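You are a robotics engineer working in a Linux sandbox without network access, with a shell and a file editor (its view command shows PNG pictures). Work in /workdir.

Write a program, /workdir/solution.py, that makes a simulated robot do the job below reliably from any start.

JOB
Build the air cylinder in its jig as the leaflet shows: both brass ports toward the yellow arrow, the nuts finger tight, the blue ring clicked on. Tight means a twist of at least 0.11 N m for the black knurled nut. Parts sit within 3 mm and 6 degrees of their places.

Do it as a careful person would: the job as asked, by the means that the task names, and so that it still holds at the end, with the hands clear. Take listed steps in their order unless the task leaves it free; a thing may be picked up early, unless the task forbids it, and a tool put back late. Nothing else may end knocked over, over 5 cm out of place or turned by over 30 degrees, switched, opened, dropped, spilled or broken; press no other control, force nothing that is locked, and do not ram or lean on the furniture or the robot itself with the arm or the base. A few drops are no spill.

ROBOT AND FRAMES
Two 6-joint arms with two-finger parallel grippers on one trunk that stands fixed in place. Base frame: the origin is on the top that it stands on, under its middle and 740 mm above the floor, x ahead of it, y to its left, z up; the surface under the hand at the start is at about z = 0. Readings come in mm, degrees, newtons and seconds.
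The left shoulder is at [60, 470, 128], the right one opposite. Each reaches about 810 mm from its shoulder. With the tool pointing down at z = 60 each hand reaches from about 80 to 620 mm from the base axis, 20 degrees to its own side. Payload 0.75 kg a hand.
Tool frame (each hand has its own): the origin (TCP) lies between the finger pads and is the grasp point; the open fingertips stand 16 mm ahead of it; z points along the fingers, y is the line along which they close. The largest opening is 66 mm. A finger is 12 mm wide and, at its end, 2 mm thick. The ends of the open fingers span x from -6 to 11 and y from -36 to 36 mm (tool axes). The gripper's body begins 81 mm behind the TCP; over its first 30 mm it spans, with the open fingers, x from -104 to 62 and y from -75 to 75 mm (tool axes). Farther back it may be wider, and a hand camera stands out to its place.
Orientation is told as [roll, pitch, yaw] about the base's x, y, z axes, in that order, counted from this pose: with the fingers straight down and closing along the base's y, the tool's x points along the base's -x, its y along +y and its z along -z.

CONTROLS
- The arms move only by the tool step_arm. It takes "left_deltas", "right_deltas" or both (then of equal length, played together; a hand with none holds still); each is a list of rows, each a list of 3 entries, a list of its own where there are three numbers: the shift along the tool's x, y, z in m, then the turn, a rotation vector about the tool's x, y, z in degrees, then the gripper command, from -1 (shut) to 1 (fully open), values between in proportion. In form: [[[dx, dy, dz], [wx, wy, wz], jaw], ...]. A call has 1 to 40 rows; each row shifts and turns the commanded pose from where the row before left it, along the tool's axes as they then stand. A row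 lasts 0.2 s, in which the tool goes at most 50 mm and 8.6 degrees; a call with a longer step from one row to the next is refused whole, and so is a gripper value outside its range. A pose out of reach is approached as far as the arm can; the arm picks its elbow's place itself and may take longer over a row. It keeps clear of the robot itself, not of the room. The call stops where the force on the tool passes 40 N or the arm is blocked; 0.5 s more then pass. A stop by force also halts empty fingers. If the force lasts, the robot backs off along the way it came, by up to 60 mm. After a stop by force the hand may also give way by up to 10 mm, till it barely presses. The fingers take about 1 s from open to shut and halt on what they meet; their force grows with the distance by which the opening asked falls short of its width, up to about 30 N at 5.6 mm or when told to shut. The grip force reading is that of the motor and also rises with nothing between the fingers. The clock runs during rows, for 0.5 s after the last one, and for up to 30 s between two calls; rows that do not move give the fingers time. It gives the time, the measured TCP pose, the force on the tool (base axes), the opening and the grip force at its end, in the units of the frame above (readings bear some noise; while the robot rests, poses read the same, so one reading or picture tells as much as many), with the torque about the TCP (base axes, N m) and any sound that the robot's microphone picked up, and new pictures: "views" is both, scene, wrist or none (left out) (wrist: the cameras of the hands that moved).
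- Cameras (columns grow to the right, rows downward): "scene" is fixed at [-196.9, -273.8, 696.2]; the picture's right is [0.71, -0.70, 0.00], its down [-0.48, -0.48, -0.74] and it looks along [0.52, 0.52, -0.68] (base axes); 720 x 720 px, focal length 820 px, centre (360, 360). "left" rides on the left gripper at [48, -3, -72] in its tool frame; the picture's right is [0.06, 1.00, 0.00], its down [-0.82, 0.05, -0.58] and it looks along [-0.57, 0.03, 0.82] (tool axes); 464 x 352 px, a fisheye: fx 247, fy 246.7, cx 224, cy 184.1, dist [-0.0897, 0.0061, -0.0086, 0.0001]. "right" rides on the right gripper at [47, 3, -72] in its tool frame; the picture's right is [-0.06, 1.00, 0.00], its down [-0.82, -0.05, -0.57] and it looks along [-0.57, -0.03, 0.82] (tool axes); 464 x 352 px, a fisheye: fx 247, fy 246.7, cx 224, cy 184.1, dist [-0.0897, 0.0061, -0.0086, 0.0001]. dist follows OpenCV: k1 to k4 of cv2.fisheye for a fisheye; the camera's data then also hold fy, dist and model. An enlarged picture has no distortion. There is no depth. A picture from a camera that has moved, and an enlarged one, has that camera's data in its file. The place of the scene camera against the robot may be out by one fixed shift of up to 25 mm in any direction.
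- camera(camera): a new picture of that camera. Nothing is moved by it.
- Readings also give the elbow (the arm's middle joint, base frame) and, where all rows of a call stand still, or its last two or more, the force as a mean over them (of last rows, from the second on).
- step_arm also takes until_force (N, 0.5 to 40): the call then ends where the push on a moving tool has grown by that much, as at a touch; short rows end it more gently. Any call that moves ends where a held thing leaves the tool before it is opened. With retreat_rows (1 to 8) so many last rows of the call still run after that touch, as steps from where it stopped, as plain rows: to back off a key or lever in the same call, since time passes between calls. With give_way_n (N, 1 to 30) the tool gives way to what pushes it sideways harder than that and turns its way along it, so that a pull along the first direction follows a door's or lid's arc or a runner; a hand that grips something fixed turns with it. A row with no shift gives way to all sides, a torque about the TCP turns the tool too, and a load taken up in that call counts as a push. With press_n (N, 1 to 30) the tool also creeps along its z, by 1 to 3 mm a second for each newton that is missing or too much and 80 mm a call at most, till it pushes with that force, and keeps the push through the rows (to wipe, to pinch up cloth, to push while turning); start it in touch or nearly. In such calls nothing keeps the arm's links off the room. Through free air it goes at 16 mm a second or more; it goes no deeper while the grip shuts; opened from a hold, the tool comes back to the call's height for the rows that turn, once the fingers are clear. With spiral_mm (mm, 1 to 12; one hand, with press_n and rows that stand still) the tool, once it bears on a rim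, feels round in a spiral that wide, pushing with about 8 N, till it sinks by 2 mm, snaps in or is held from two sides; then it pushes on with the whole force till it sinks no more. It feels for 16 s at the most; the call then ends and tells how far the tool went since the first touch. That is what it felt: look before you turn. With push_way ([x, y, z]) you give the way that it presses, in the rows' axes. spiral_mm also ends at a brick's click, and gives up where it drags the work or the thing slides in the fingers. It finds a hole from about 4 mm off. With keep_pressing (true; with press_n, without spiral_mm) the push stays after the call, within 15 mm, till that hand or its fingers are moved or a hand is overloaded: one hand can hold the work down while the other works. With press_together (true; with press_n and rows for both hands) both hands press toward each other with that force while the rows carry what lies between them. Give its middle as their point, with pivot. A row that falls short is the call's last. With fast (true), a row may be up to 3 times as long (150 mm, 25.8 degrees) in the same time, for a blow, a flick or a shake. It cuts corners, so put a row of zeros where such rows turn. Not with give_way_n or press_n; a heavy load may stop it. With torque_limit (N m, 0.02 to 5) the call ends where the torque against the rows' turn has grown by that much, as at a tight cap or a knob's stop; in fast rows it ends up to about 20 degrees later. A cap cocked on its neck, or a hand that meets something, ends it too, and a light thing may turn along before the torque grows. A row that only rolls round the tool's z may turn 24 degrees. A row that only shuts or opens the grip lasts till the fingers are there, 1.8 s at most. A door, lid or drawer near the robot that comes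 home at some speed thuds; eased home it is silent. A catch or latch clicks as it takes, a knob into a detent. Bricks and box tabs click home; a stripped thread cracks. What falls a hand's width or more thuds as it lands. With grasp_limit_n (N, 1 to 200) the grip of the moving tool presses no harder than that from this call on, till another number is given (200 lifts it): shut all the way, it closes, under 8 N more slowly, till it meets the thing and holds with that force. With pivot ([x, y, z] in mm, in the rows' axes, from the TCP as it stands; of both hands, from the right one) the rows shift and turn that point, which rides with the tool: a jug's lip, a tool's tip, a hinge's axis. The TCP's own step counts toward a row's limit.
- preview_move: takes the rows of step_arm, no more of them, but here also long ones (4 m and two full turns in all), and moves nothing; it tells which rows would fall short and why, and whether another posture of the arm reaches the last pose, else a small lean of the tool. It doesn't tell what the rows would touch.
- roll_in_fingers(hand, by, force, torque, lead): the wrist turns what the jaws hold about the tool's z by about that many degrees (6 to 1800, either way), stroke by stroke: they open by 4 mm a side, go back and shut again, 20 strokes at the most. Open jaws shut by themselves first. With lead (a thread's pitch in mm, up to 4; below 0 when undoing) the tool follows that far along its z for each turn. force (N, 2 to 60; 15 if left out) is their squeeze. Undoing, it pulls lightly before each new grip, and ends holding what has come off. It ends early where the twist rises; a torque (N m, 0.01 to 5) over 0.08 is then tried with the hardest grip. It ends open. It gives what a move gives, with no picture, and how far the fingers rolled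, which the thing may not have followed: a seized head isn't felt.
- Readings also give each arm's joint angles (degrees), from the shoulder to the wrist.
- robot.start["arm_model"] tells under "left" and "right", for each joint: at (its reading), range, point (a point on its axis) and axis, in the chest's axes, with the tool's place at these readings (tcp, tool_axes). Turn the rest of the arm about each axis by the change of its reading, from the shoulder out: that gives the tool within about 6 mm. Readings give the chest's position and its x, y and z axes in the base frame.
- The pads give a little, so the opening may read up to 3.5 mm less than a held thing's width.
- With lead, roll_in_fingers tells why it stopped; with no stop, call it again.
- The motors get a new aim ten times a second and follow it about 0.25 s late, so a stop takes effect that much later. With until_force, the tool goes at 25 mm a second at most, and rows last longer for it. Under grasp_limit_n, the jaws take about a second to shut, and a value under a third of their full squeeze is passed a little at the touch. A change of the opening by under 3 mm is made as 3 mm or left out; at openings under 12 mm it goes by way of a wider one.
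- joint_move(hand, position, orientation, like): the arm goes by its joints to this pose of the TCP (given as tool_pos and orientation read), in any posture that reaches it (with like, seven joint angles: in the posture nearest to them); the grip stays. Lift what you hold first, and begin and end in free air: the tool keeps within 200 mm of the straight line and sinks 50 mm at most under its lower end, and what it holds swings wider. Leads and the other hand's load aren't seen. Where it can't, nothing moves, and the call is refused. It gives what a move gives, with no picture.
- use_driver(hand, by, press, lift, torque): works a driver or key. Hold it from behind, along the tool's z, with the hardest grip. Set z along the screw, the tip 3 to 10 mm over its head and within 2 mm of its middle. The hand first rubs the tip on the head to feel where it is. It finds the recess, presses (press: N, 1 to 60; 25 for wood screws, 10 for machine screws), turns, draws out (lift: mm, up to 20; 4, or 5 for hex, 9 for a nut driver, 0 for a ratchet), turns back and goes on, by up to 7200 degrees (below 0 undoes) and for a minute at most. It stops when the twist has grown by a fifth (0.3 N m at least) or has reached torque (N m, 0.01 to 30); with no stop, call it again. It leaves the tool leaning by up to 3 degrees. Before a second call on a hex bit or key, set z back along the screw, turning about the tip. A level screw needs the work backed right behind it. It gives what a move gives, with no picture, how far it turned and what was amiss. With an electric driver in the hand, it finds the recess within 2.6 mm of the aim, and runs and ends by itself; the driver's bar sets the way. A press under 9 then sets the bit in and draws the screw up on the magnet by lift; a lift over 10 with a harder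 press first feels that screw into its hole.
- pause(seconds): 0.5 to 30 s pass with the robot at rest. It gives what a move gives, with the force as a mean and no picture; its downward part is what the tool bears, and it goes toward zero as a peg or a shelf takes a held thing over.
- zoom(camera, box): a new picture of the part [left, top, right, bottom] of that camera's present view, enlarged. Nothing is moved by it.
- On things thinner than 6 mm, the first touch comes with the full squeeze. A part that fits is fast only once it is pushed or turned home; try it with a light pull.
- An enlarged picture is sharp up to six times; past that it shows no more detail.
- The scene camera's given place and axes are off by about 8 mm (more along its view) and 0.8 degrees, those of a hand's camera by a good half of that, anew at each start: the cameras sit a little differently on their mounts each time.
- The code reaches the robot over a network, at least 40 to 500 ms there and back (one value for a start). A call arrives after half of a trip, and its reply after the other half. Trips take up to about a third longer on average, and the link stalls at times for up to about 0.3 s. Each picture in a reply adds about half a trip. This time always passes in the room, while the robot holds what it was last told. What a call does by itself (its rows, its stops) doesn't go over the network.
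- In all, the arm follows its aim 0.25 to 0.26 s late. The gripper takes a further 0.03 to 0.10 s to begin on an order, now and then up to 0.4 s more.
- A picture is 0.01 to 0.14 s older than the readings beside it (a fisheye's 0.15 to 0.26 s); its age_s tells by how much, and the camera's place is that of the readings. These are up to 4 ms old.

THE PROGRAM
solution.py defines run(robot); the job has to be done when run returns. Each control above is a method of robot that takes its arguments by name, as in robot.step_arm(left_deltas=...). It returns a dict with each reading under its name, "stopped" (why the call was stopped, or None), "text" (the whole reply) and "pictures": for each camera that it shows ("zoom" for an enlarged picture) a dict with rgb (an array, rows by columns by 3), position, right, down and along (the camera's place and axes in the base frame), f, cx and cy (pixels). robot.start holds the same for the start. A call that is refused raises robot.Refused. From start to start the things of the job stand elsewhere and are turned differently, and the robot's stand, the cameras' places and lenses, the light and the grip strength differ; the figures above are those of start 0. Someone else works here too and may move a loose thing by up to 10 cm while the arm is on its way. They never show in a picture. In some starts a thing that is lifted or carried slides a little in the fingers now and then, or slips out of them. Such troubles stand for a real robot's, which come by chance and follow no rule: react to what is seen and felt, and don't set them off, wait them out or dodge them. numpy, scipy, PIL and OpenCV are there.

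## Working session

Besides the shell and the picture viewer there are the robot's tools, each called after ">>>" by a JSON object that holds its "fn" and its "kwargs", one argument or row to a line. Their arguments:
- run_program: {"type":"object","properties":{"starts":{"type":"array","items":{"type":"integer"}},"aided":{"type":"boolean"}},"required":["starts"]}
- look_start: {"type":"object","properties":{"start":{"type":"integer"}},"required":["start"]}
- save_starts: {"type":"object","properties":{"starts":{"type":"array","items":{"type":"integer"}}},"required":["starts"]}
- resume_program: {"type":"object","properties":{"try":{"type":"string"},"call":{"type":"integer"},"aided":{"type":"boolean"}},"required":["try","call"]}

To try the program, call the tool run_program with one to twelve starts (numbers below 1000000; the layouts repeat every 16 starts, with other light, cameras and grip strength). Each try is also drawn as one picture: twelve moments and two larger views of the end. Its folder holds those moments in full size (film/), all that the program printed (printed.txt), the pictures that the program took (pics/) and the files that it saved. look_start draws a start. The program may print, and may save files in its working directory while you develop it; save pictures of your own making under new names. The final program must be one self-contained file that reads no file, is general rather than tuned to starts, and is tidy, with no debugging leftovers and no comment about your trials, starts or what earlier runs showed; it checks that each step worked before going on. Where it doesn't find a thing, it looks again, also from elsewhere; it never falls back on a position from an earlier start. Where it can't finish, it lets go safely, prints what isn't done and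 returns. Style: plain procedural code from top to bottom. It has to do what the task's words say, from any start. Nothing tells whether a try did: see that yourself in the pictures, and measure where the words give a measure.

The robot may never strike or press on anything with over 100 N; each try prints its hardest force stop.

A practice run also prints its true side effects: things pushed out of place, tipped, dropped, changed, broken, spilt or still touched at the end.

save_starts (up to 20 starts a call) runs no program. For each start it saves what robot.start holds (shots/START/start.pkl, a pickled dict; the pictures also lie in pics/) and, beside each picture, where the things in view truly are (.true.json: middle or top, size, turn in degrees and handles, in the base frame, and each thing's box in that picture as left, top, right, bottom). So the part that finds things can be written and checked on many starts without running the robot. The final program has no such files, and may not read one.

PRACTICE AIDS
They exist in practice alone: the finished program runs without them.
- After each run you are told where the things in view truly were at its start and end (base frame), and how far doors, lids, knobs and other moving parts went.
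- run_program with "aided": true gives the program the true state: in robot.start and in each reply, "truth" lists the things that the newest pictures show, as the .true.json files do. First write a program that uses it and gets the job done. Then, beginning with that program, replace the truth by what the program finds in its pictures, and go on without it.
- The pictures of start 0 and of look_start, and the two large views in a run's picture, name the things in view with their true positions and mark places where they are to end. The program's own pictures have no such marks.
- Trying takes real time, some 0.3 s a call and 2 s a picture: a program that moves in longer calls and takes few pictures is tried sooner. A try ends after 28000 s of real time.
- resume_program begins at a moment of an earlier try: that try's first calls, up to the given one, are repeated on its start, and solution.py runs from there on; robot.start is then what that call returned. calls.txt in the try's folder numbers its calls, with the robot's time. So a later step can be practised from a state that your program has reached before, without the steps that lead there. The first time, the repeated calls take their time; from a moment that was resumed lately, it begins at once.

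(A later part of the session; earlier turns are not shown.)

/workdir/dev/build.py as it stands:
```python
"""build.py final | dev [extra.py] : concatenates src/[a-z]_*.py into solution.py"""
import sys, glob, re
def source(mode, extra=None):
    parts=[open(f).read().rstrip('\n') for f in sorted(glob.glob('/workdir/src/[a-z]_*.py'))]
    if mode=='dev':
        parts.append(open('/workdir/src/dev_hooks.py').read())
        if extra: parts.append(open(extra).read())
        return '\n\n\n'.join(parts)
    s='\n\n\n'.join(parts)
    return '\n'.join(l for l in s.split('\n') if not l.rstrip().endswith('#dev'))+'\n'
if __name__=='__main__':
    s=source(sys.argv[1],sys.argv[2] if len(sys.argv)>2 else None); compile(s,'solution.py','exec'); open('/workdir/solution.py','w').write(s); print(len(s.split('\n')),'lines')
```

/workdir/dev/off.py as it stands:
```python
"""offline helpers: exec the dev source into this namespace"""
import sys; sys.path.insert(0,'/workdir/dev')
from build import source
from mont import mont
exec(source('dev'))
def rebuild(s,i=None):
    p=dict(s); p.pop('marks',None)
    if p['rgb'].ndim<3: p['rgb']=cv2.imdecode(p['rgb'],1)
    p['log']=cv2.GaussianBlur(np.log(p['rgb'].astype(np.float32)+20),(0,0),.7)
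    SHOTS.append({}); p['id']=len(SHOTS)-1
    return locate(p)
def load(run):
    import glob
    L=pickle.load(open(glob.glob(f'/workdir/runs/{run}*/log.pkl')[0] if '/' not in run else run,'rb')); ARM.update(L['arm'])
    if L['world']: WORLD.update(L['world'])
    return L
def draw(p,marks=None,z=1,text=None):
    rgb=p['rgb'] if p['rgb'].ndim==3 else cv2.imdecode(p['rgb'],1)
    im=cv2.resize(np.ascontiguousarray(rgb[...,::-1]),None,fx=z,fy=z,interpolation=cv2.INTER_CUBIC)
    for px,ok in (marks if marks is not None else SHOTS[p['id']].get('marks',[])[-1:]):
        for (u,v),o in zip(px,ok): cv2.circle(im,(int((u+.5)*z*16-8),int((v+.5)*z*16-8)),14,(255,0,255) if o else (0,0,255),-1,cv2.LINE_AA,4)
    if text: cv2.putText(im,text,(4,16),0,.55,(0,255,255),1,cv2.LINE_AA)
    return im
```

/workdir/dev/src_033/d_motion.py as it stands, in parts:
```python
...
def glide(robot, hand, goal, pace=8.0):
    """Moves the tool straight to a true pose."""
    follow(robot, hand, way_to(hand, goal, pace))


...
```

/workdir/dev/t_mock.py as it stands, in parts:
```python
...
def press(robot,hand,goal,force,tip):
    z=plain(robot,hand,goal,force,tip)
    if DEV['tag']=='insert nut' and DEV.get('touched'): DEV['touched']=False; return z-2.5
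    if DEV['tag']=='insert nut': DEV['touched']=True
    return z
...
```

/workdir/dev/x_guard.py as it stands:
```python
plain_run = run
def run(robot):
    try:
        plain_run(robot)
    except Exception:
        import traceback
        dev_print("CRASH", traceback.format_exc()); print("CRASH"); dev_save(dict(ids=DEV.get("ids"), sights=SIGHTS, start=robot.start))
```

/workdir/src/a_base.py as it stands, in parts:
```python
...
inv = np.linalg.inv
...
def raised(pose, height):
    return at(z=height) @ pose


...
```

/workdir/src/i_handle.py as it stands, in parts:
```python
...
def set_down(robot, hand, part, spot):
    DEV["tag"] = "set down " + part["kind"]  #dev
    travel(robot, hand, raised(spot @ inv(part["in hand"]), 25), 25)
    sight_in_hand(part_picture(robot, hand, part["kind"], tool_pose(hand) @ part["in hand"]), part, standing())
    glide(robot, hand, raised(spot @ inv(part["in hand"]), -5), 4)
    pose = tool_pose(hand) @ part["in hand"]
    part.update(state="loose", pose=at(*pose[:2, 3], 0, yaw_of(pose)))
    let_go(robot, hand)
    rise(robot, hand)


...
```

```bash
cd /workdir && awk -F'[][]' '$2>=305 && $2<=350' runs/036_start20/log.txt | cut -c1-420; echo; awk -F'[][]' '$2>=555 && $2<=600' runs/036_start21/log.txt | cut -c1-420; echo;  awk -F'[][]' '$2>=491 && $2<=582' runs/036_start23/log.txt | cut -c1-420
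```

```text
[305]    sight nut 70 0.96 [ 0.  -0.2 -0.3] [-0. -0. -0.]
[308]    settle left 1 [-0.39  0.21  0.15]
[310] picked nut gap 14.8 in hand [-0.4 -0.   0.1] grip 30.2
[313]    in hand nut 71 0.9 0.81 [-1.03  0.05  0.32] [-0.1 -0.5  0. ] gap 14.8
[315]    travel left [231. 389.  43.] top 58.0 room 35.4 routes 2
[320]    in hand nut 72 0.8 0.83 [-0.13 -0.03  0.85] [-0.2  3.5  0. ] gap 14.8
[324]    call left {} F [-0.2, -1.0, 5.6] gap 14.8 [228.8 390.1  18.1] left joints allow a turn about the tool's z of: [130.0, -210.0] | stops so far: 1, the hardest at 53 N | stopped in row 10 (left hand): the force on the tool passed its limit at 53 N (the readings are from after the stop); the commanded pose is now the measured one
[324] TROUBLE set down nut | the left hand was stopped in row 10 (left hand): the force on the tool passed its limit at 53 N (the readings are from after the stop); the commanded pose is now the measured one | call 130
[324]    TRUTH [('cap', 239, 139, 60, -2, 0), ('barrel', 101, 36, 32, 33, 0), ('piston', 92, 228, 62, -56, 0), ('cap', 314, -144, 16, 33, 0), ('nut', 338, 288, 8, -171, 0), ('nut', 374, 287, 8, -6, 0), ('nut', 356, 231, 8, -52, 0), ('nut', 223, 392, 8, 35, 0), ('ring', 148, -84, 5, -143, 0)]
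[328]    travel left [260. 390.  44.] top 50.0 room 30.1 routes 3
[332]    in hand nut 73 0.79 0.83 [ 0.16  0.04 -0.26] [-0.3  2.1  0. ] gap 14.8
[348] FOUND nut [262.8 388.3   0. ] 0.0
[348] plan nut left lean 0 yaw -45
[350]    travel left [265. 388.  51.] top 158.0 room 67.5 routes 1

[555] picked lying nut gap 14.8 in hand [1.2 0.  2.5] grip 32.8
[558]    travel left [409. 361.  47.] top 128.0 room 28.3 routes 7
[571]    in hand lying nut 98 0.4 0.9 [-3.72  0.   -0.28] [-0.  -0.4  0. ] gap 14.7
[574]    call left {} F [0.7, -2.0, 4.7] gap 14.7 [399.3 358.9  19.6] left joints allow a turn about the tool's z of: [330.0, -10.0] | stops so far: 1, the hardest at 46 N | stopped in row 7 (left hand): the force on the tool passed its limit at 46 N (the readings are from after the stop); the commanded pose is now the measured one
[574] TROUBLE set down lying nut | the left hand was stopped in row 7 (left hand): the force on the tool passed its limit at 46 N (the readings are from after the stop); the commanded pose is now the measured one | call 231
[574]    TRUTH [('cap', 305, 418, 60, -106, 0), ('barrel', 426, 3, 32, 33, 0), ('piston', 379, 266, 62, 39, 0), ('cap', 137, -122, 16, -91, 0), ('nut', 319, 112, 8, 29, 0), ('nut', 399, 357, 8, 49, 91), ('nut', 133, 258, 8, -80, 0), ('nut', 362, 64, 8, 95, 0), ('ring', 391, -199, 5, -93, 0)]
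[577]    travel left [381. 359.  46.] top 80.0 room 30.4 routes 5
[582]    in hand lying nut 99 1.0 1.0 [ 0.16  0.   -1.1 ] [-0.   1.8  0. ] gap 14.7
[596] relay lying nut left lean 0 [410. 360.]
[598]    travel left [376. 353.  51.] top 158.0 room 40.9 routes 1

[491]    identify [294.  42.  10.] [80, 81] [('nut', 0.8), ('nut', 0.84), ('lying nut', 0.53), ('lying nut', 0.49), ('overturned nut', 0.57), ('overturned nut', 0.57)] (array([293.5,  41.5,  10. ]), 0, 0.0)
[491] FOUND nut [293.5  41.5  10. ] 0.0
[491] plan nut left lean 0 yaw -44
[496]    travel left [295.  39.  61.] top 158.0 room 71.5 routes 1
[503]    sight nut 82 0.88 [-0.7  0.8  0.7] [ 0.  0. -0.]
[505]    settle left 1 [-0.28  1.02 -2.86]
[508]    sight nut 83 0.89 [ 0.  -0.4 -0.2] [0. 0. 0.]
[529]    call left {} F [1.9, -1.6, 4.0] gap 27.7 [294.3  39.8  34.1] left joints allow a turn about the tool's z of: [170.0, -170.0] | stops so far: 1, the hardest at 40 N | stopped in row 3 (left hand): the force on the tool passed its limit at 40 N (the readings are from after the stop); the commanded pose is now the measured one
[529] TROUBLE pick nut | the left hand was stopped in row 3 (left hand): the force on the tool passed its limit at 40 N (the readings are from after the stop); the commanded pose is now the measured one | call 224
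[529]    TRUTH [('cap', 417, -36, 60, -1, 0), ('barrel', 388, 205, 32, 113, 0), ('piston', 256, 422, 62, 103, 0), ('cap', 269, -126, 16, -148, 0), ('nut', 300, 39, 18, -162, 0), ('nut', 92, 192, 8, -178, 0), ('nut', 237, 104, 8, -35, 0), ('nut', 347, 288, 8, 36, 0), ('ring', 491, 64, 5, -58, 0)]
[536] FOUND nut [292.8  41.9  10.5] 0.1
[536] plan nut left lean 0 yaw -44
[538]    travel left [293.  39.  62.] top 158.0 room 66.6 routes 1
[544]    sight nut 84 0.81 [0.4 1.  1.5] [-0.  0.  0.]
[550]    settle left 3 [-0.53 -0.9   0.89]
[553]    sight nut 85 0.82 [ 0.1 -0.4 -0.9] [-0. -0. -0.]
[580]    settle left 11 [ 0.18 -1.84  4.48]
[581] picked nut gap 14.8 in hand [ 1.9 -0.   4.5] grip 25.7
```

```bash
cd /workdir && export OMP_NUM_THREADS=1 && python3 - <<'E'
p='src/i_handle.py'; s=open(p).read()
s=s.replace('''    glide(robot, hand, raised(spot @ inv(part["in hand"]), -5), 4)
''','''    press(robot, hand, raised(spot @ inv(part["in hand"]), -1), 4, part["in hand"][:3, 3])
''')
open(p,'w').write(s)
E
cat dev/t_mock.py; timeout 500 python3 dev/t_plan.py 2>&1 | tail -20 | cut -c1-200
```

```text
"""whole pipeline on a perfect mock arm with vision stubbed: catches slips of the pen"""
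exec(open('/workdir/dev/off.py').read())
run_dir=sys.argv[1]
r=pickle.load(open('shots/3/start.pkl','rb'))
dev_resume(f'/workdir/runs/{run_dir}/snap_survey.pkl'); DEV.update(live=False,quiet='-v' not in sys.argv); WORLD['retries']=0
def dev_snap(name): print('done',name,end='; ')
def dev_trouble(robot,t): pass
def command(robot,hand,poses,openings=None):
    arm=ARM[hand]; arm['command']=poses[-1]; arm['opening']=(openings or [arm['opening']])[-1]; arm['q']=arm['aim'].copy()
    k=DEV['tag'].split(' ',1)[-1]; w=GRASPS[k][2]-1 if k in GRASPS else 15
    arm['gap']=max(arm['opening'],w); arm['torque']=.2*(arm['opening']==0)
def sight_part(*a): pass
def sight_in_hand(*a): pass
def sight_work(picture,work,*a): return work
def photograph(robot,hand,points): return dict(tool=tool_pose(hand),id=0)
def likeliest(solid,poses,*a): return poses[0]
def fit(solid,pose,*a): return pose,.9,None
plain=press
def press(robot,hand,goal,force,tip):
    z=plain(robot,hand,goal,force,tip)
    if DEV['tag']=='insert nut' and DEV.get('touched'): DEV['touched']=False; return z-2.5
    if DEV['tag']=='insert nut': DEV['touched']=True
    return z
DEV['reply']={h+k:0 for h in HANDS for k in ('_contact_force','_grasp_force')}
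P=WORLD['parts']
for p in P[4:]: persist(None,clear_jig,p)
for p in P[:8]: persist(None,fit_part,p)
for p in P[4:]: persist(None,fasten,p)
print([p['done'] for p in P], P[8]['hand'])
0 6s e:l0 b:l0 p:l10 f:r20 n:l0 n:r0 n:l0 n:l0 r:l0
1 7s e:l0 b:l0 p:r10 f:r0 n:l0 n:l0 n:l0 n:l0>[380   0]r0 r:r0
2 7s e:l0 b:l0 p:l0 f:l0 n:l0 n:l0 n:l0 n:l0 r:l20
3 3s e:r10 b:l0 p:l0 f:l0 n:r0 n:l0(r5) n:l0 n:l0 r:l0
4 3s e:l0 b:l0 p:l0 f:r0 n:l0 n:l0 n:l0 n:l0 r:l0
5 4s e:l0 b:l10 p:l10 f:r20 n:l0 n:l0 n:l0 n:l0 r:r10
6 5s e:l0 b:r10 p:l0 f:l10 n:l0 n:l20>[260 -90]r0 n:l0 n:l0 r:l0
7 7s e:r0 b:l0 p:l0 f:r20 n:r0 n:l0 n:l20>[380  30]l0 n:l0 r:l10
8 4s e:l0 b:l0 p:l0 f:l30 n:l0 n:l0 n:l0 n:l0 r:r10
9 4s e:l0 b:r10 p:l0 f:l10 n:l0 n:l0 n:l0 n:l0 r:l20(r2)
10 4s e:l0 b:l0 p:l0 f:r0 n:l0 n:l0 n:l0 n:l0 r:r20
11 3s e:r0 b:r10 p:l0 f:l10 n:l0 n:r0 n:l0 n:l0 r:l0
12 3s e:l0 b:l10 p:l0 f:l0 n:l0 n:r0 n:l0 n:l0 r:r10
13 4s e:r0 b:r10 p:l0 f:r30>[410  30]l0 n:l0 n:r0 n:l0 n:l0 r:l0
14 4s e:l0 b:l0 p:l0 f:r0 n:l0 n:l0 n:l0 n:l0 r:l0
15 6s e:l0 b:r10 p:l0 f:r20 n:l0 n:l0 n:l0 n:l20>[380  30]l0 r:l0
```

```bash
cd /workdir && export OMP_NUM_THREADS=1 && timeout 300 python3 dev/t_mock.py 033_start24 2>&1 | tail -5 | cut -c1-500; python3 dev/build.py dev dev/x_guard.py
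```

```text
done clear_jig4; done clear_jig5; done clear_jig6; done clear_jig7; done clear_jig8; done fit_part0; done fit_part1; done fit_part2; done fit_part3; done fit_part4; done fit_part5; done fit_part6; done fit_part7; done fasten4; done fasten5; done fasten6; done fasten7; done fasten8; [True, True, True, True, np.True_, np.True_, np.True_, np.True_, True] left
2182 lines
```

>>> {"fn": "run_program", "kwargs": {
  "starts": [27,37,38,40,41,42,44,45,46,47,49,50],
  "aided": true
}}

```text
start 27: the program ran to its end; ended at 1702 s after 703 calls; force stops 0; side effects: none; picture: runs/037_start27/film.png
truly, at the start (base frame, mm): tie-rod end cap middle [390.0, -46.0, 60.0], turned -67.0 degrees; cylinder barrel middle [293.0, -156.0, 32.0], turned -13.0 degrees; piston middle [223.0, 388.0, 62.0], turned -66.0 degrees; front cap middle [176.0, -132.0, 16.0], turned 76.0 degrees; black knurled nut middle [261.0, 159.0, 8.0], turned 28.0 degrees; black knurled nut middle [155.0, 42.0, 8.0], turned -130.0 degrees; black knurled nut middle [142.0, 106.0, 8.0], turned -159.0 degrees; black knurled nut middle [361.0, 134.0, 8.0], turned 113.0 degrees; blue wiper ring middle [396.0, 89.0, 5.0], turned 130.0 degrees; bushed flex ring middle [368.0, -395.0, 7.0], turned -65.0 degrees; leaflet middle [587.0, -525.0, 133.0], turned -90.0 degrees; studded hub middle [257.0, -383.0, 25.0], turned -76.0 degrees; brass knurled nut middle [318.0, -285.0, 14.0], turned 90.0 degrees; brass knurled nut middle [278.0, -285.0, 14.0], turned 90.0 degrees; nut block middle [278.0, -285.0, 5.0], turned -90.0 degrees; brass knurled nut middle [238.0, -285.0, 14.0], turned 90.0 degrees
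truly, at the end (base frame, mm): tie-rod end cap middle [251.0, 35.0, 70.0], turned -92.0 degrees; cylinder barrel middle [252.0, 35.0, 66.0], turned 44.0 degrees; piston middle [252.0, 35.0, 101.0], turned -85.0 degrees; front cap middle [251.0, 35.0, 109.0], turned -92.0 degrees; black knurled nut middle [274.0, 12.0, 130.0], turned 6.0 degrees; black knurled nut middle [230.0, 14.0, 130.0], turned 108.0 degrees; black knurled nut middle [232.0, 58.0, 130.0], turned -166.0 degrees; black knurled nut middle [276.0, 56.0, 130.0], turned -6.0 degrees; blue wiper ring middle [252.0, 35.0, 130.0], turned 84.0 degrees; studded hub middle [257.0, -383.0, 25.0], turned -76.0 degrees; brass knurled nut middle [238.0, -285.0, 14.0], turned 90.0 degrees; brass knurled nut middle [278.0, -285.0, 14.0], turned 90.0 degrees; brass knurled nut middle [318.0, -285.0, 14.0], turned 90.0 degrees; nut block middle [278.0, -285.0, 5.0], turned -90.0 degrees; bushed flex ring middle [368.0, -395.0, 7.0], turned -65.0 degrees; nut block middle [253.0, 280.0, 5.0], turned -90.0 degrees
Mishap: the right hand was stopped in row 14 (right hand): the held thing left the tool; the commanded pose is now the measured one.
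The cylinder is built.

start 37: the program ran to its end; ended at 1657 s after 707 calls; force stops 0; side effects: none; picture: runs/037_start37/film.png
truly, at the start (base frame, mm): tie-rod end cap middle [305.0, 418.0, 60.0], turned -106.0 degrees; cylinder barrel middle [426.0, 3.0, 32.0], turned 33.0 degrees; piston middle [245.0, -69.0, 62.0], turned 10.0 degrees; front cap middle [347.0, -116.0, 16.0], turned -36.0 degrees; black knurled nut middle [319.0, 112.0, 8.0], turned 29.0 degrees; black knurled nut middle [445.0, 216.0, 8.0], turned 88.0 degrees; black knurled nut middle [133.0, 258.0, 8.0], turned -80.0 degrees; black knurled nut middle [362.0, 64.0, 8.0], turned 95.0 degrees; blue wiper ring middle [391.0, -199.0, 5.0], turned -93.0 degrees; leaflet middle [594.0, -19.0, 133.0], turned -96.0 degrees; nut block middle [253.0, 280.0, 5.0], turned -90.0 degrees; brass knurled nut middle [318.0, -285.0, 14.0], turned 90.0 degrees; brass knurled nut middle [278.0, -285.0, 14.0], turned 90.0 degrees; nut block middle [278.0, -285.0, 5.0], turned -90.0 degrees; brass knurled nut middle [238.0, -285.0, 14.0], turned 90.0 degrees; studded hub middle [257.0, -383.0, 25.0], turned -76.0 degrees
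truly, at the end (base frame, mm): tie-rod end cap middle [251.0, 35.0, 70.0], turned -92.0 degrees; cylinder barrel middle [253.0, 36.0, 66.0], turned -29.0 degrees; piston middle [253.0, 35.0, 101.0], turned 38.0 degrees; front cap middle [252.0, 36.0, 109.0], turned -92.0 degrees; black knurled nut middle [276.0, 57.0, 130.0], turned 157.0 degrees; black knurled nut middle [232.0, 58.0, 130.0], turned 100.0 degrees; black knurled nut middle [274.0, 13.0, 130.0], turned -89.0 degrees; black knurled nut middle [230.0, 14.0, 130.0], turned -30.0 degrees; blue wiper ring middle [253.0, 36.0, 130.0], turned -50.0 degrees; studded hub middle [257.0, -383.0, 25.0], turned -76.0 degrees; brass knurled nut middle [238.0, -285.0, 14.0], turned 90.0 degrees; brass knurled nut middle [278.0, -285.0, 14.0], turned 90.0 degrees; brass knurled nut middle [318.0, -285.0, 14.0], turned 90.0 degrees; bushed flex ring middle [368.0, -395.0, 7.0], turned -65.0 degrees; nut block middle [278.0, -285.0, 5.0], turned -90.0 degrees; nut block middle [253.0, 280.0, 5.0], turned -90.0 degrees
Mishap: the barrel is not where it was.
Mishap: the work cannot be made out.
The cylinder is built.

start 38: the program ran to its end; ended at 1991 s after 712 calls; force stops 0; side effects: none; picture: runs/037_start38/film.png
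truly, at the start (base frame, mm): tie-rod end cap middle [382.0, 37.0, 60.0], turned 50.0 degrees; cylinder barrel middle [364.0, -134.0, 32.0], turned -162.0 degrees; piston middle [256.0, 133.0, 62.0], turned 178.0 degrees; front cap middle [108.0, 74.0, 16.0], turned 164.0 degrees; black knurled nut middle [104.0, 227.0, 8.0], turned -69.0 degrees; black knurled nut middle [143.0, 356.0, 8.0], turned 26.0 degrees; black knurled nut middle [366.0, 267.0, 8.0], turned 69.0 degrees; black knurled nut middle [546.0, 233.0, 8.0], turned -11.0 degrees; blue wiper ring middle [127.0, -45.0, 5.0], turned 10.0 degrees; bushed flex ring middle [368.0, -395.0, 7.0], turned -65.0 degrees; leaflet middle [587.0, -525.0, 133.0], turned -90.0 degrees; studded hub middle [257.0, -383.0, 25.0], turned -76.0 degrees; brass knurled nut middle [318.0, -285.0, 14.0], turned 90.0 degrees; nut block middle [253.0, 280.0, 5.0], turned -90.0 degrees; brass knurled nut middle [278.0, -285.0, 14.0], turned 90.0 degrees; nut block middle [278.0, -285.0, 5.0], turned -90.0 degrees
truly, at the end (base frame, mm): tie-rod end cap middle [251.0, 35.0, 70.0], turned -91.0 degrees; cylinder barrel middle [253.0, 35.0, 66.0], turned -120.0 degrees; piston middle [253.0, 35.0, 101.0], turned -171.0 degrees; front cap middle [252.0, 35.0, 109.0], turned -92.0 degrees; black knurled nut middle [230.0, 14.0, 130.0], turned -150.0 degrees; black knurled nut middle [274.0, 13.0, 130.0], turned 97.0 degrees; black knurled nut middle [275.0, 57.0, 130.0], turned -56.0 degrees; black knurled nut middle [231.0, 58.0, 130.0], turned -101.0 degrees; blue wiper ring middle [253.0, 35.0, 130.0], turned -7.0 degrees; studded hub middle [257.0, -383.0, 25.0], turned -76.0 degrees; brass knurled nut middle [278.0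, -285.0, 14.0], turned 90.0 degrees; brass knurled nut middle [238.0, -285.0, 14.0], turned 90.0 degrees; brass knurled nut middle [318.0, -285.0, 14.0], turned 90.0 degrees; bushed flex ring middle [368.0, -395.0, 7.0], turned -65.0 degrees; nut block middle [278.0, -285.0, 5.0], turned -90.0 degrees; nut block middle [253.0, 280.0, 5.0], turned -90.0 degrees
The cylinder is built.

start 40: the program ran to its end; ended at 1626 s after 647 calls; force stops 0; side effects: none; picture: runs/037_start40/film.png
truly, at the start (base frame, mm): tie-rod end cap middle [223.0, 182.0, 60.0], turned -42.0 degrees; cylinder barrel middle [394.0, 17.0, 32.0], turned 160.0 degrees; piston middle [492.0, 306.0, 62.0], turned -76.0 degrees; front cap middle [302.0, -106.0, 16.0], turned 64.0 degrees; black knurled nut middle [254.0, 443.0, 8.0], turned -31.0 degrees; black knurled nut middle [140.0, 1.0, 8.0], turned -159.0 degrees; black knurled nut middle [143.0, 320.0, 8.0], turned 11.0 degrees; black knurled nut middle [355.0, 348.0, 8.0], turned -70.0 degrees; blue wiper ring middle [173.0, -121.0, 5.0], turned 55.0 degrees; bushed flex ring middle [368.0, -395.0, 7.0], turned -65.0 degrees; leaflet middle [587.0, -525.0, 133.0], turned -90.0 degrees; studded hub middle [257.0, -383.0, 25.0], turned -76.0 degrees; brass knurled nut middle [318.0, -285.0, 14.0], turned 90.0 degrees; brass knurled nut middle [278.0, -285.0, 14.0], turned 90.0 degrees; nut block middle [278.0, -285.0, 5.0], turned -90.0 degrees; brass knurled nut middle [238.0, -285.0, 14.0], turned 90.0 degrees
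truly, at the end (base frame, mm): tie-rod end cap middle [251.0, 35.0, 70.0], turned -92.0 degrees; cylinder barrel middle [253.0, 36.0, 66.0], turned 129.0 degrees; piston middle [253.0, 36.0, 101.0], turned -155.0 degrees; front cap middle [251.0, 36.0, 109.0], turned -92.0 degrees; black knurled nut middle [230.0, 14.0, 130.0], turned -172.0 degrees; black knurled nut middle [274.0, 12.0, 130.0], turned -99.0 degrees; black knurled nut middle [232.0, 58.0, 130.0], turned 19.0 degrees; black knurled nut middle [276.0, 56.0, 130.0], turned 166.0 degrees; blue wiper ring middle [253.0, 36.0, 130.0], turned 69.0 degrees; studded hub middle [257.0, -383.0, 25.0], turned -76.0 degrees; brass knurled nut middle [238.0, -285.0, 14.0], turned 90.0 degrees; brass knurled nut middle [278.0, -285.0, 14.0], turned 90.0 degrees; brass knurled nut middle [318.0, -285.0, 14.0], turned 90.0 degrees; bushed flex ring middle [368.0, -395.0, 7.0], turned -65.0 degrees; nut block middle [278.0, -285.0, 5.0], turned -90.0 degrees; nut block middle [253.0, 280.0, 5.0], turned -90.0 degrees
The cylinder is built.

start 41: the program ran to its end; ended at 1791 s after 690 calls; force stops 0; side effects: none; picture: runs/037_start41/film.png
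truly, at the start (base frame, mm): tie-rod end cap middle [343.0, 59.0, 60.0], turned -5.0 degrees; cylinder barrel middle [415.0, -19.0, 32.0], turned 106.0 degrees; piston middle [347.0, 227.0, 62.0], turned -24.0 degrees; front cap middle [224.0, -90.0, 16.0], turned 104.0 degrees; black knurled nut middle [248.0, 140.0, 8.0], turned 124.0 degrees; black knurled nut middle [349.0, 343.0, 8.0], turned 41.0 degrees; black knurled nut middle [205.0, 206.0, 8.0], turned -65.0 degrees; black knurled nut middle [288.0, 354.0, 8.0], turned 18.0 degrees; blue wiper ring middle [184.0, 9.0, 5.0], turned 31.0 degrees; leaflet middle [601.0, -37.0, 133.0], turned -97.0 degrees; nut block middle [253.0, 280.0, 5.0], turned -90.0 degrees; brass knurled nut middle [278.0, -285.0, 14.0], turned 90.0 degrees; brass knurled nut middle [318.0, -285.0, 14.0], turned 90.0 degrees; brass knurled nut middle [238.0, -285.0, 14.0], turned 90.0 degrees; nut block middle [278.0, -285.0, 5.0], turned -90.0 degrees; studded hub middle [257.0, -383.0, 25.0], turned -76.0 degrees
truly, at the end (base frame, mm): tie-rod end cap middle [251.0, 35.0, 70.0], turned -92.0 degrees; cylinder barrel middle [253.0, 35.0, 66.0], turned 134.0 degrees; piston middle [252.0, 35.0, 101.0], turned -69.0 degrees; front cap middle [251.0, 35.0, 109.0], turned -92.0 degrees; black knurled nut middle [230.0, 14.0, 130.0], turned -91.0 degrees; black knurled nut middle [276.0, 57.0, 130.0], turned -83.0 degrees; black knurled nut middle [274.0, 13.0, 130.0], turned -79.0 degrees; black knurled nut middle [232.0, 58.0, 130.0], turned 22.0 degrees; blue wiper ring middle [253.0, 35.0, 130.0], turned -15.0 degrees; studded hub middle [257.0, -383.0, 25.0], turned -76.0 degrees; brass knurled nut middle [278.0, -285.0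, 14.0], turned 90.0 degrees; brass knurled nut middle [238.0, -285.0, 14.0], turned 90.0 degrees; brass knurled nut middle [318.0, -285.0, 14.0], turned 90.0 degrees; bushed flex ring middle [368.0, -395.0, 7.0], turned -65.0 degrees; nut block middle [278.0, -285.0, 5.0], turned -90.0 degrees; nut block middle [253.0, 280.0, 5.0], turned -90.0 degrees
Mishap: the barrel is not where it was.
The cylinder is built.

start 42: the program ran to its end; ended at 1714 s after 663 calls; force stops 0; side effects: none; picture: runs/037_start42/film.png
truly, at the start (base frame, mm): tie-rod end cap middle [71.0, 99.0, 60.0], turned 75.0 degrees; cylinder barrel middle [349.0, 134.0, 32.0], turned 7.0 degrees; piston middle [117.0, 178.0, 62.0], turned 15.0 degrees; front cap middle [196.0, -192.0, 16.0], turned 106.0 degrees; black knurled nut middle [103.0, 237.0, 8.0], turned 105.0 degrees; black knurled nut middle [313.0, 258.0, 8.0], turned 50.0 degrees; black knurled nut middle [267.0, 369.0, 8.0], turned -144.0 degrees; black knurled nut middle [317.0, -46.0, 8.0], turned -28.0 degrees; blue wiper ring middle [288.0, 30.0, 5.0], turned 178.0 degrees; leaflet middle [537.0, -525.0, 133.0], turned -90.0 degrees; bushed flex ring middle [318.0, -395.0, 7.0], turned -65.0 degrees; studded hub middle [207.0, -383.0, 25.0], turned -76.0 degrees; brass knurled nut middle [268.0, -285.0, 14.0], turned 90.0 degrees; brass knurled nut middle [228.0, -285.0, 14.0], turned 90.0 degrees; nut block middle [228.0, -285.0, 5.0], turned -90.0 degrees; brass knurled nut middle [188.0, -285.0, 14.0], turned 90.0 degrees
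truly, at the end (base frame, mm): tie-rod end cap middle [201.0, 35.0, 70.0], turned -92.0 degrees; cylinder barrel middle [203.0, 35.0, 66.0], turned -42.0 degrees; piston middle [203.0, 35.0, 101.0], turned -3.0 degrees; front cap middle [202.0, 35.0, 109.0], turned -92.0 degrees; black knurled nut middle [224.0, 12.0, 130.0], turned 106.0 degrees; black knurled nut middle [226.0, 56.0, 130.0], turned -57.0 degrees; black knurled nut middle [182.0, 58.0, 130.0], turned -168.0 degrees; black knurled nut middle [180.0, 14.0, 130.0], turned -49.0 degrees; blue wiper ring middle [203.0, 35.0, 130.0], turned 130.0 degrees; studded hub middle [207.0, -383.0, 25.0], turned -76.0 degrees; bushed flex ring middle [318.0, -395.0, 7.0], turned -65.0 degrees; brass knurled nut middle [268.0, -285.0, 14.0], turned 90.0 degrees; brass knurled nut middle [228.0, -285.0, 14.0], turned 90.0 degrees; nut block middle [228.0, -285.0, 5.0], turned -90.0 degrees; brass knurled nut middle [188.0, -285.0, 14.0], turned 90.0 degrees; nut block middle [203.0, 280.0, 5.0], turned -90.0 degrees
Mishap: the nut is not where it was.
The cylinder is built.

start 44: the program ran to its end; ended at 1796 s after 704 calls; force stops 0; side effects: none; picture: runs/037_start44/film.png
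truly, at the start (base frame, mm): tie-rod end cap middle [291.0, 154.0, 60.0], turned 58.0 degrees; cylinder barrel middle [368.0, -19.0, 32.0], turned 115.0 degrees; piston middle [84.0, 77.0, 62.0], turned 102.0 degrees; front cap middle [427.0, 88.0, 16.0], turned 72.0 degrees; black knurled nut middle [346.0, 45.0, 8.0], turned -144.0 degrees; black knurled nut middle [305.0, -66.0, 8.0], turned 44.0 degrees; black knurled nut middle [180.0, 266.0, 8.0], turned -38.0 degrees; black knurled nut middle [185.0, 205.0, 8.0], turned 11.0 degrees; blue wiper ring middle [192.0, -166.0, 5.0], turned 44.0 degrees; nut block middle [253.0, 280.0, 5.0], turned -90.0 degrees; brass knurled nut middle [278.0, -285.0, 14.0], turned 90.0 degrees; brass knurled nut middle [318.0, -285.0, 14.0], turned 90.0 degrees; brass knurled nut middle [238.0, -285.0, 14.0], turned 90.0 degrees; nut block middle [278.0, -285.0, 5.0], turned -90.0 degrees; leaflet middle [602.0, 57.0, 133.0], turned -84.0 degrees; studded hub middle [257.0, -383.0, 25.0], turned -76.0 degrees
truly, at the end (base frame, mm): tie-rod end cap middle [251.0, 35.0, 70.0], turned -91.0 degrees; cylinder barrel middle [253.0, 36.0, 66.0], turned 83.0 degrees; piston middle [253.0, 35.0, 101.0], turned 96.0 degrees; front cap middle [252.0, 36.0, 109.0], turned -91.0 degrees; black knurled nut middle [274.0, 13.0, 130.0], turned 89.0 degrees; black knurled nut middle [230.0, 14.0, 130.0], turned -8.0 degrees; black knurled nut middle [275.0, 57.0, 130.0], turned -175.0 degrees; black knurled nut middle [231.0, 58.0, 130.0], turned 21.0 degrees; blue wiper ring middle [253.0, 36.0, 130.0], turned 57.0 degrees; studded hub middle [257.0, -383.0, 25.0], turned -76.0 degrees; brass knurled nut middle [278.0, -285.0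, 14.0], turned 90.0 degrees; brass knurled nut middle [238.0, -285.0, 14.0], turned 90.0 degrees; bushed flex ring middle [368.0, -395.0, 7.0], turned -65.0 degrees; brass knurled nut middle [318.0, -285.0, 14.0], turned 90.0 degrees; nut block middle [278.0, -285.0, 5.0], turned -90.0 degrees; nut block middle [253.0, 280.0, 5.0], turned -90.0 degrees
The cylinder is built.

start 45: the program ran to its end; ended at 1646 s after 656 calls; force stops 0; side effects: none; picture: runs/037_start45/film.png
truly, at the start (base frame, mm): tie-rod end cap middle [353.0, -28.0, 60.0], turned -180.0 degrees; cylinder barrel middle [272.0, -213.0, 32.0], turned 99.0 degrees; piston middle [84.0, 233.0, 62.0], turned 48.0 degrees; front cap middle [80.0, -83.0, 16.0], turned -78.0 degrees; black knurled nut middle [266.0, 147.0, 8.0], turned -57.0 degrees; black knurled nut middle [281.0, -97.0, 8.0], turned 167.0 degrees; black knurled nut middle [142.0, 232.0, 8.0], turned 42.0 degrees; black knurled nut middle [286.0, 191.0, 8.0], turned 175.0 degrees; blue wiper ring middle [339.0, 129.0, 5.0], turned 86.0 degrees; bushed flex ring middle [368.0, -395.0, 7.0], turned -65.0 degrees; leaflet middle [587.0, -525.0, 133.0], turned -90.0 degrees; studded hub middle [257.0, -383.0, 25.0], turned -76.0 degrees; brass knurled nut middle [318.0, -285.0, 14.0], turned 90.0 degrees; brass knurled nut middle [278.0, -285.0, 14.0], turned 90.0 degrees; nut block middle [278.0, -285.0, 5.0], turned -90.0 degrees; brass knurled nut middle [238.0, -285.0, 14.0], turned 90.0 degrees
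truly, at the end (base frame, mm): tie-rod end cap middle [252.0, 35.0, 70.0], turned -92.0 degrees; cylinder barrel middle [253.0, 35.0, 66.0], turned 139.0 degrees; piston middle [253.0, 35.0, 101.0], turned 45.0 degrees; front cap middle [252.0, 35.0, 109.0], turned -91.0 degrees; black knurled nut middle [276.0, 56.0, 130.0], turned 98.0 degrees; black knurled nut middle [230.0, 14.0, 130.0], turned 125.0 degrees; black knurled nut middle [232.0, 58.0, 130.0], turned 39.0 degrees; black knurled nut middle [274.0, 12.0, 130.0], turned -173.0 degrees; blue wiper ring middle [253.0, 35.0, 130.0], turned 68.0 degrees; studded hub middle [257.0, -383.0, 25.0], turned -76.0 degrees; brass knurled nut middle [278.0, -285.0, 14.0], turned 90.0 degrees; brass knurled nut middle [238.0, -285.0, 14.0], turned 90.0 degrees; brass knurled nut middle [318.0, -285.0, 14.0], turned 90.0 degrees; bushed flex ring middle [368.0, -395.0, 7.0], turned -65.0 degrees; nut block middle [278.0, -285.0, 5.0], turned -90.0 degrees; nut block middle [253.0, 280.0, 5.0], turned -90.0 degrees
The cylinder is built.

start 46: the program ran to its end; ended at 1672 s after 613 calls; force stops 0; side effects: none; picture: runs/037_start46/film.png
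truly, at the start (base frame, mm): tie-rod end cap middle [186.0, 172.0, 60.0], turned -178.0 degrees; cylinder barrel middle [288.0, 35.0, 32.0], turned 0.0 degrees; piston middle [365.0, 90.0, 62.0], turned 128.0 degrees; front cap middle [304.0, -104.0, 16.0], turned -153.0 degrees; black knurled nut middle [137.0, 114.0, 8.0], turned 158.0 degrees; black knurled nut middle [280.0, 359.0, 8.0], turned 120.0 degrees; black knurled nut middle [106.0, 238.0, 8.0], turned 167.0 degrees; black knurled nut middle [258.0, 211.0, 8.0], turned -78.0 degrees; blue wiper ring middle [193.0, -68.0, 5.0], turned -28.0 degrees; leaflet middle [545.0, 29.0, 133.0], turned -95.0 degrees; nut block middle [203.0, 280.0, 5.0], turned -90.0 degrees; brass knurled nut middle [268.0, -285.0, 14.0], turned 90.0 degrees; brass knurled nut middle [228.0, -285.0, 14.0], turned 90.0 degrees; nut block middle [228.0, -285.0, 5.0], turned -90.0 degrees; brass knurled nut middle [188.0, -285.0, 14.0], turned 90.0 degrees; studded hub middle [207.0, -383.0, 25.0], turned -76.0 degrees
truly, at the end (base frame, mm): tie-rod end cap middle [201.0, 35.0, 70.0], turned -92.0 degrees; cylinder barrel middle [203.0, 36.0, 66.0], turned 61.0 degrees; piston middle [202.0, 36.0, 101.0], turned 84.0 degrees; front cap middle [201.0, 36.0, 109.0], turned -92.0 degrees; black knurled nut middle [180.0, 14.0, 130.0], turned 86.0 degrees; black knurled nut middle [182.0, 58.0, 130.0], turned 91.0 degrees; black knurled nut middle [226.0, 57.0, 130.0], turned 82.0 degrees; black knurled nut middle [224.0, 13.0, 130.0], turned -112.0 degrees; blue wiper ring middle [203.0, 36.0, 130.0], turned -45.0 degrees; studded hub middle [207.0, -383.0, 25.0], turned -76.0 degrees; bushed flex ring middle [318.0, -395.0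, 7.0], turned -65.0 degrees; brass knurled nut middle [268.0, -285.0, 14.0], turned 90.0 degrees; brass knurled nut middle [228.0, -285.0, 14.0], turned 90.0 degrees; brass knurled nut middle [188.0, -285.0, 14.0], turned 90.0 degrees; nut block middle [228.0, -285.0, 5.0], turned -90.0 degrees; nut block middle [203.0, 280.0, 5.0], turned -90.0 degrees
The cylinder is built.

start 47: the program ran to its end; ended at 2251 s after 742 calls; force stops 0; side effects: none; picture: runs/037_start47/film.png
truly, at the start (base frame, mm): tie-rod end cap middle [115.0, 281.0, 60.0], turned 92.0 degrees; cylinder barrel middle [168.0, -235.0, 32.0], turned 64.0 degrees; piston middle [333.0, 30.0, 62.0], turned 166.0 degrees; front cap middle [195.0, -133.0, 16.0], turned 60.0 degrees; black knurled nut middle [407.0, 361.0, 8.0], turned -65.0 degrees; black knurled nut middle [363.0, 131.0, 8.0], turned 55.0 degrees; black knurled nut middle [222.0, 193.0, 8.0], turned 75.0 degrees; black knurled nut middle [195.0, 423.0, 8.0], turned 103.0 degrees; blue wiper ring middle [193.0, 116.0, 5.0], turned 58.0 degrees; bushed flex ring middle [368.0, -395.0, 7.0], turned -65.0 degrees; leaflet middle [587.0, -525.0, 133.0], turned -90.0 degrees; studded hub middle [257.0, -383.0, 25.0], turned -76.0 degrees; brass knurled nut middle [318.0, -285.0, 14.0], turned 90.0 degrees; brass knurled nut middle [278.0, -285.0, 14.0], turned 90.0 degrees; nut block middle [278.0, -285.0, 5.0], turned -90.0 degrees; brass knurled nut middle [238.0, -285.0, 14.0], turned 90.0 degrees
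truly, at the end (base frame, mm): tie-rod end cap middle [251.0, 35.0, 70.0], turned -91.0 degrees; cylinder barrel middle [253.0, 35.0, 66.0], turned 91.0 degrees; piston middle [254.0, 35.0, 101.0], turned -180.0 degrees; front cap middle [252.0, 35.0, 109.0], turned -91.0 degrees; black knurled nut middle [230.0, 14.0, 130.0], turned 152.0 degrees; black knurled nut middle [231.0, 58.0, 130.0], turned 60.0 degrees; black knurled nut middle [274.0, 13.0, 130.0], turned 55.0 degrees; black knurled nut middle [275.0, 57.0, 130.0], turned 100.0 degrees; blue wiper ring middle [253.0, 35.0, 130.0], turned -3.0 degrees; studded hub middle [257.0, -383.0, 25.0], turned -76.0 degrees; brass knurled nut middle [278.0, -285.0, 14.0], turned 90.0 degrees; brass knurled nut middle [238.0, -285.0, 14.0], turned 90.0 degrees; bushed flex ring middle [368.0, -395.0, 7.0], turned -65.0 degrees; brass knurled nut middle [318.0, -285.0, 14.0], turned 90.0 degrees; nut block middle [278.0, -285.0, 5.0], turned -90.0 degrees; nut block middle [253.0, 280.0, 5.0], turned -90.0 degrees
Mishap: no hand can bring the nut to its place.
The cylinder is built.

start 49: the program ran to its end; ended at 1826 s after 755 calls; force stops 0; side effects: none; picture: runs/037_start49/film.png
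truly, at the start (base frame, mm): tie-rod end cap middle [251.0, 333.0, 60.0], turned 86.0 degrees; cylinder barrel middle [322.0, 112.0, 32.0], turned 87.0 degrees; piston middle [323.0, -109.0, 62.0], turned -12.0 degrees; front cap middle [84.0, -119.0, 16.0], turned -89.0 degrees; black knurled nut middle [340.0, 61.0, 8.0], turned 117.0 degrees; black knurled nut middle [390.0, 200.0, 8.0], turned 4.0 degrees; black knurled nut middle [271.0, 79.0, 8.0], turned -97.0 degrees; black knurled nut middle [418.0, 123.0, 8.0], turned -177.0 degrees; blue wiper ring middle [231.0, -195.0, 5.0], turned 137.0 degrees; nut block middle [253.0, 230.0, 5.0], turned -90.0 degrees; leaflet middle [594.0, 49.0, 133.0], turned -88.0 degrees; brass knurled nut middle [318.0, -335.0, 14.0], turned 90.0 degrees; brass knurled nut middle [278.0, -335.0, 14.0], turned 90.0 degrees; nut block middle [278.0, -335.0, 5.0], turned -90.0 degrees; brass knurled nut middle [238.0, -335.0, 14.0], turned 90.0 degrees; studded hub middle [257.0, -433.0, 25.0], turned -76.0 degrees
truly, at the end (base frame, mm): tie-rod end cap middle [252.0, -15.0, 70.0], turned -92.0 degrees; cylinder barrel middle [253.0, -15.0, 66.0], turned -32.0 degrees; piston middle [254.0, -14.0, 101.0], turned -34.0 degrees; front cap middle [252.0, -14.0, 109.0], turned -92.0 degrees; black knurled nut middle [232.0, 8.0, 130.0], turned 61.0 degrees; black knurled nut middle [274.0, -37.0, 130.0], turned 63.0 degrees; black knurled nut middle [276.0, 7.0, 130.0], turned 56.0 degrees; black knurled nut middle [230.0, -36.0, 130.0], turned 13.0 degrees; blue wiper ring middle [253.0, -14.0, 130.0], turned 164.0 degrees; studded hub middle [257.0, -433.0, 25.0], turned -76.0 degrees; brass knurled nut middle [278.0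, -335.0, 14.0], turned 90.0 degrees; brass knurled nut middle [238.0, -335.0, 14.0], turned 90.0 degrees; brass knurled nut middle [318.0, -335.0, 14.0], turned 90.0 degrees; nut block middle [278.0, -335.0, 5.0], turned -90.0 degrees; bushed flex ring middle [368.0, -445.0, 7.0], turned -65.0 degrees; nut block middle [253.0, 230.0, 5.0], turned -90.0 degrees
Mishap: the nut is not where it was.
The cylinder is built.

start 50: the program ran to its end; ended at 1677 s after 620 calls; force stops 0; side effects: none; picture: runs/037_start50/film.png
truly, at the start (base frame, mm): tie-rod end cap middle [394.0, 220.0, 60.0], turned -134.0 degrees; cylinder barrel middle [173.0, 113.0, 32.0], turned -168.0 degrees; piston middle [392.0, 404.0, 62.0], turned -84.0 degrees; front cap middle [354.0, 53.0, 16.0], turned 61.0 degrees; black knurled nut middle [315.0, 479.0, 8.0], turned 116.0 degrees; black knurled nut middle [240.0, -26.0, 8.0], turned -25.0 degrees; black knurled nut middle [451.0, 391.0, 8.0], turned -122.0 degrees; black knurled nut middle [436.0, 85.0, 8.0], turned 119.0 degrees; blue wiper ring middle [360.0, -72.0, 5.0], turned 165.0 degrees; brass knurled nut middle [278.0, -235.0, 14.0], turned 90.0 degrees; brass knurled nut middle [318.0, -235.0, 14.0], turned 90.0 degrees; brass knurled nut middle [238.0, -235.0, 14.0], turned 90.0 degrees; nut block middle [278.0, -235.0, 5.0], turned -90.0 degrees; nut block middle [253.0, 330.0, 5.0], turned -90.0 degrees; leaflet middle [620.0, 168.0, 133.0], turned -88.0 degrees; studded hub middle [257.0, -333.0, 25.0], turned -76.0 degrees
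truly, at the end (base frame, mm): tie-rod end cap middle [251.0, 85.0, 70.0], turned -92.0 degrees; cylinder barrel middle [253.0, 85.0, 66.0], turned 146.0 degrees; piston middle [253.0, 85.0, 101.0], turned -115.0 degrees; front cap middle [252.0, 85.0, 109.0], turned -92.0 degrees; black knurled nut middle [276.0, 106.0, 130.0], turned -46.0 degrees; black knurled nut middle [274.0, 62.0, 130.0], turned -30.0 degrees; black knurled nut middle [230.0, 64.0, 130.0], turned 57.0 degrees; black knurled nut middle [232.0, 108.0, 130.0], turned 97.0 degrees; blue wiper ring middle [253.0, 85.0, 130.0], turned 133.0 degrees; studded hub middle [257.0, -333.0, 25.0], turned -76.0 degrees; nut block middle [253.0, 330.0, 5.0], turned -90.0 degrees; bushed flex ring middle [368.0, -345.0, 7.0], turned -65.0 degrees; brass knurled nut middle [238.0, -235.0, 14.0], turned 90.0 degrees; brass knurled nut middle [278.0, -235.0, 14.0], turned 90.0 degrees; brass knurled nut middle [318.0, -235.0, 14.0], turned 90.0 degrees; nut block middle [278.0, -235.0, 5.0], turned -90.0 degrees
The cylinder is built.
```

```bash
cd /workdir && rm -rf dev/src_037 && cp -r src dev/src_037 && cat dev/sumry.py && python3 dev/sumry.py 037 | cut -c1-260
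```

```text
"""sumry.py NNN : one line per try, then its troubles"""
import sys,glob,re,os
for d in sorted(glob.glob(f'/workdir/runs/{sys.argv[1]}_start*'),key=lambda d:int(d.split('start')[1])):
    if not os.path.exists(d+'/log.txt'): print(d.split('/')[-1], open(d+'/printed.txt').read()[-400:]); continue
    L=open(d+'/log.txt').read().split('\n'); end=[l for l in L if ' END ' in l or 'CRASH' in l]
    print(d.split('/')[-1], end[-1][:100] if end else 'no end', '| drops', [l.split()[-1] for l in L if 'nut drop' in l], '| felt', [l.split()[-1] for l in L if ' felt ' in l])
    tr=[l for l in L if 'TROUBLE' in l]
    for l in tr[:int(sys.argv[2]) if len(sys.argv)>2 else 4]: print('     ',re.sub(r' \(the readings.*one|; the commanded.*one','',l)[:190])
    if len(tr)>4: print('      ...',len(tr))
037_start27 [1702] END [] cpu 142 | drops ['2.19', '2.23', '1.84', '1.53'] | felt ['15.0']
      [237] TROUBLE insert barrel | the right hand was stopped in row 14 (right hand): the held thing left the tool | call 107
037_start37 [1657] END [] cpu 137 | drops ['1.93', '1.92', '1.97', '1.62'] | felt ['15.2', '15.2', '15.2', '15.2', '15.2', '15.2', '15.2']
      [221] TROUBLE pick barrel | the barrel is not where it was | call 100
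      [1383] TROUBLE tighten | the work cannot be made out | call 550
037_start38 [1991] END [] cpu 139 | drops ['1.94', '2.05', '1.87', '-0.11', '-0.39', '2.06'] | felt []
037_start40 [1625] END [] cpu 128 | drops ['1.88', '1.97', '1.56', '2.29'] | felt []
037_start41 [1791] END [] cpu 145 | drops ['2.16', '2.11', '2.26', '2.07'] | felt []
      [285] TROUBLE pick barrel | the barrel is not where it was | call 114
037_start42 [1714] END [] cpu 144 | drops ['1.89', '1.92', '1.98', '2.01'] | felt []
      [796] TROUBLE pick nut | the nut is not where it was | call 275
037_start44 [1795] END [] cpu 133 | drops ['1.73', '2.16', '2.22', '1.68'] | felt []
037_start45 [1646] END [] cpu 129 | drops ['2.05', '2.95', '2.19', '1.61'] | felt []
037_start46 [1671] END [] cpu 127 | drops ['1.94', '1.99', '2.22', '2.0'] | felt []
037_start47 [2250] END [] cpu 150 | drops ['1.88', '2.06', '1.72', '2.04'] | felt []
      [1317] TROUBLE set down nut | no hand can bring the nut to its place | call 387
037_start49 [1826] END [] cpu 143 | drops ['2.15', '1.76', '2.02', '1.78'] | felt []
      [833] TROUBLE pick nut | the nut is not where it was | call 320
037_start50 [1676] END [] cpu 127 | drops ['1.87', '1.92', '1.9', '1.92'] | felt []
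```

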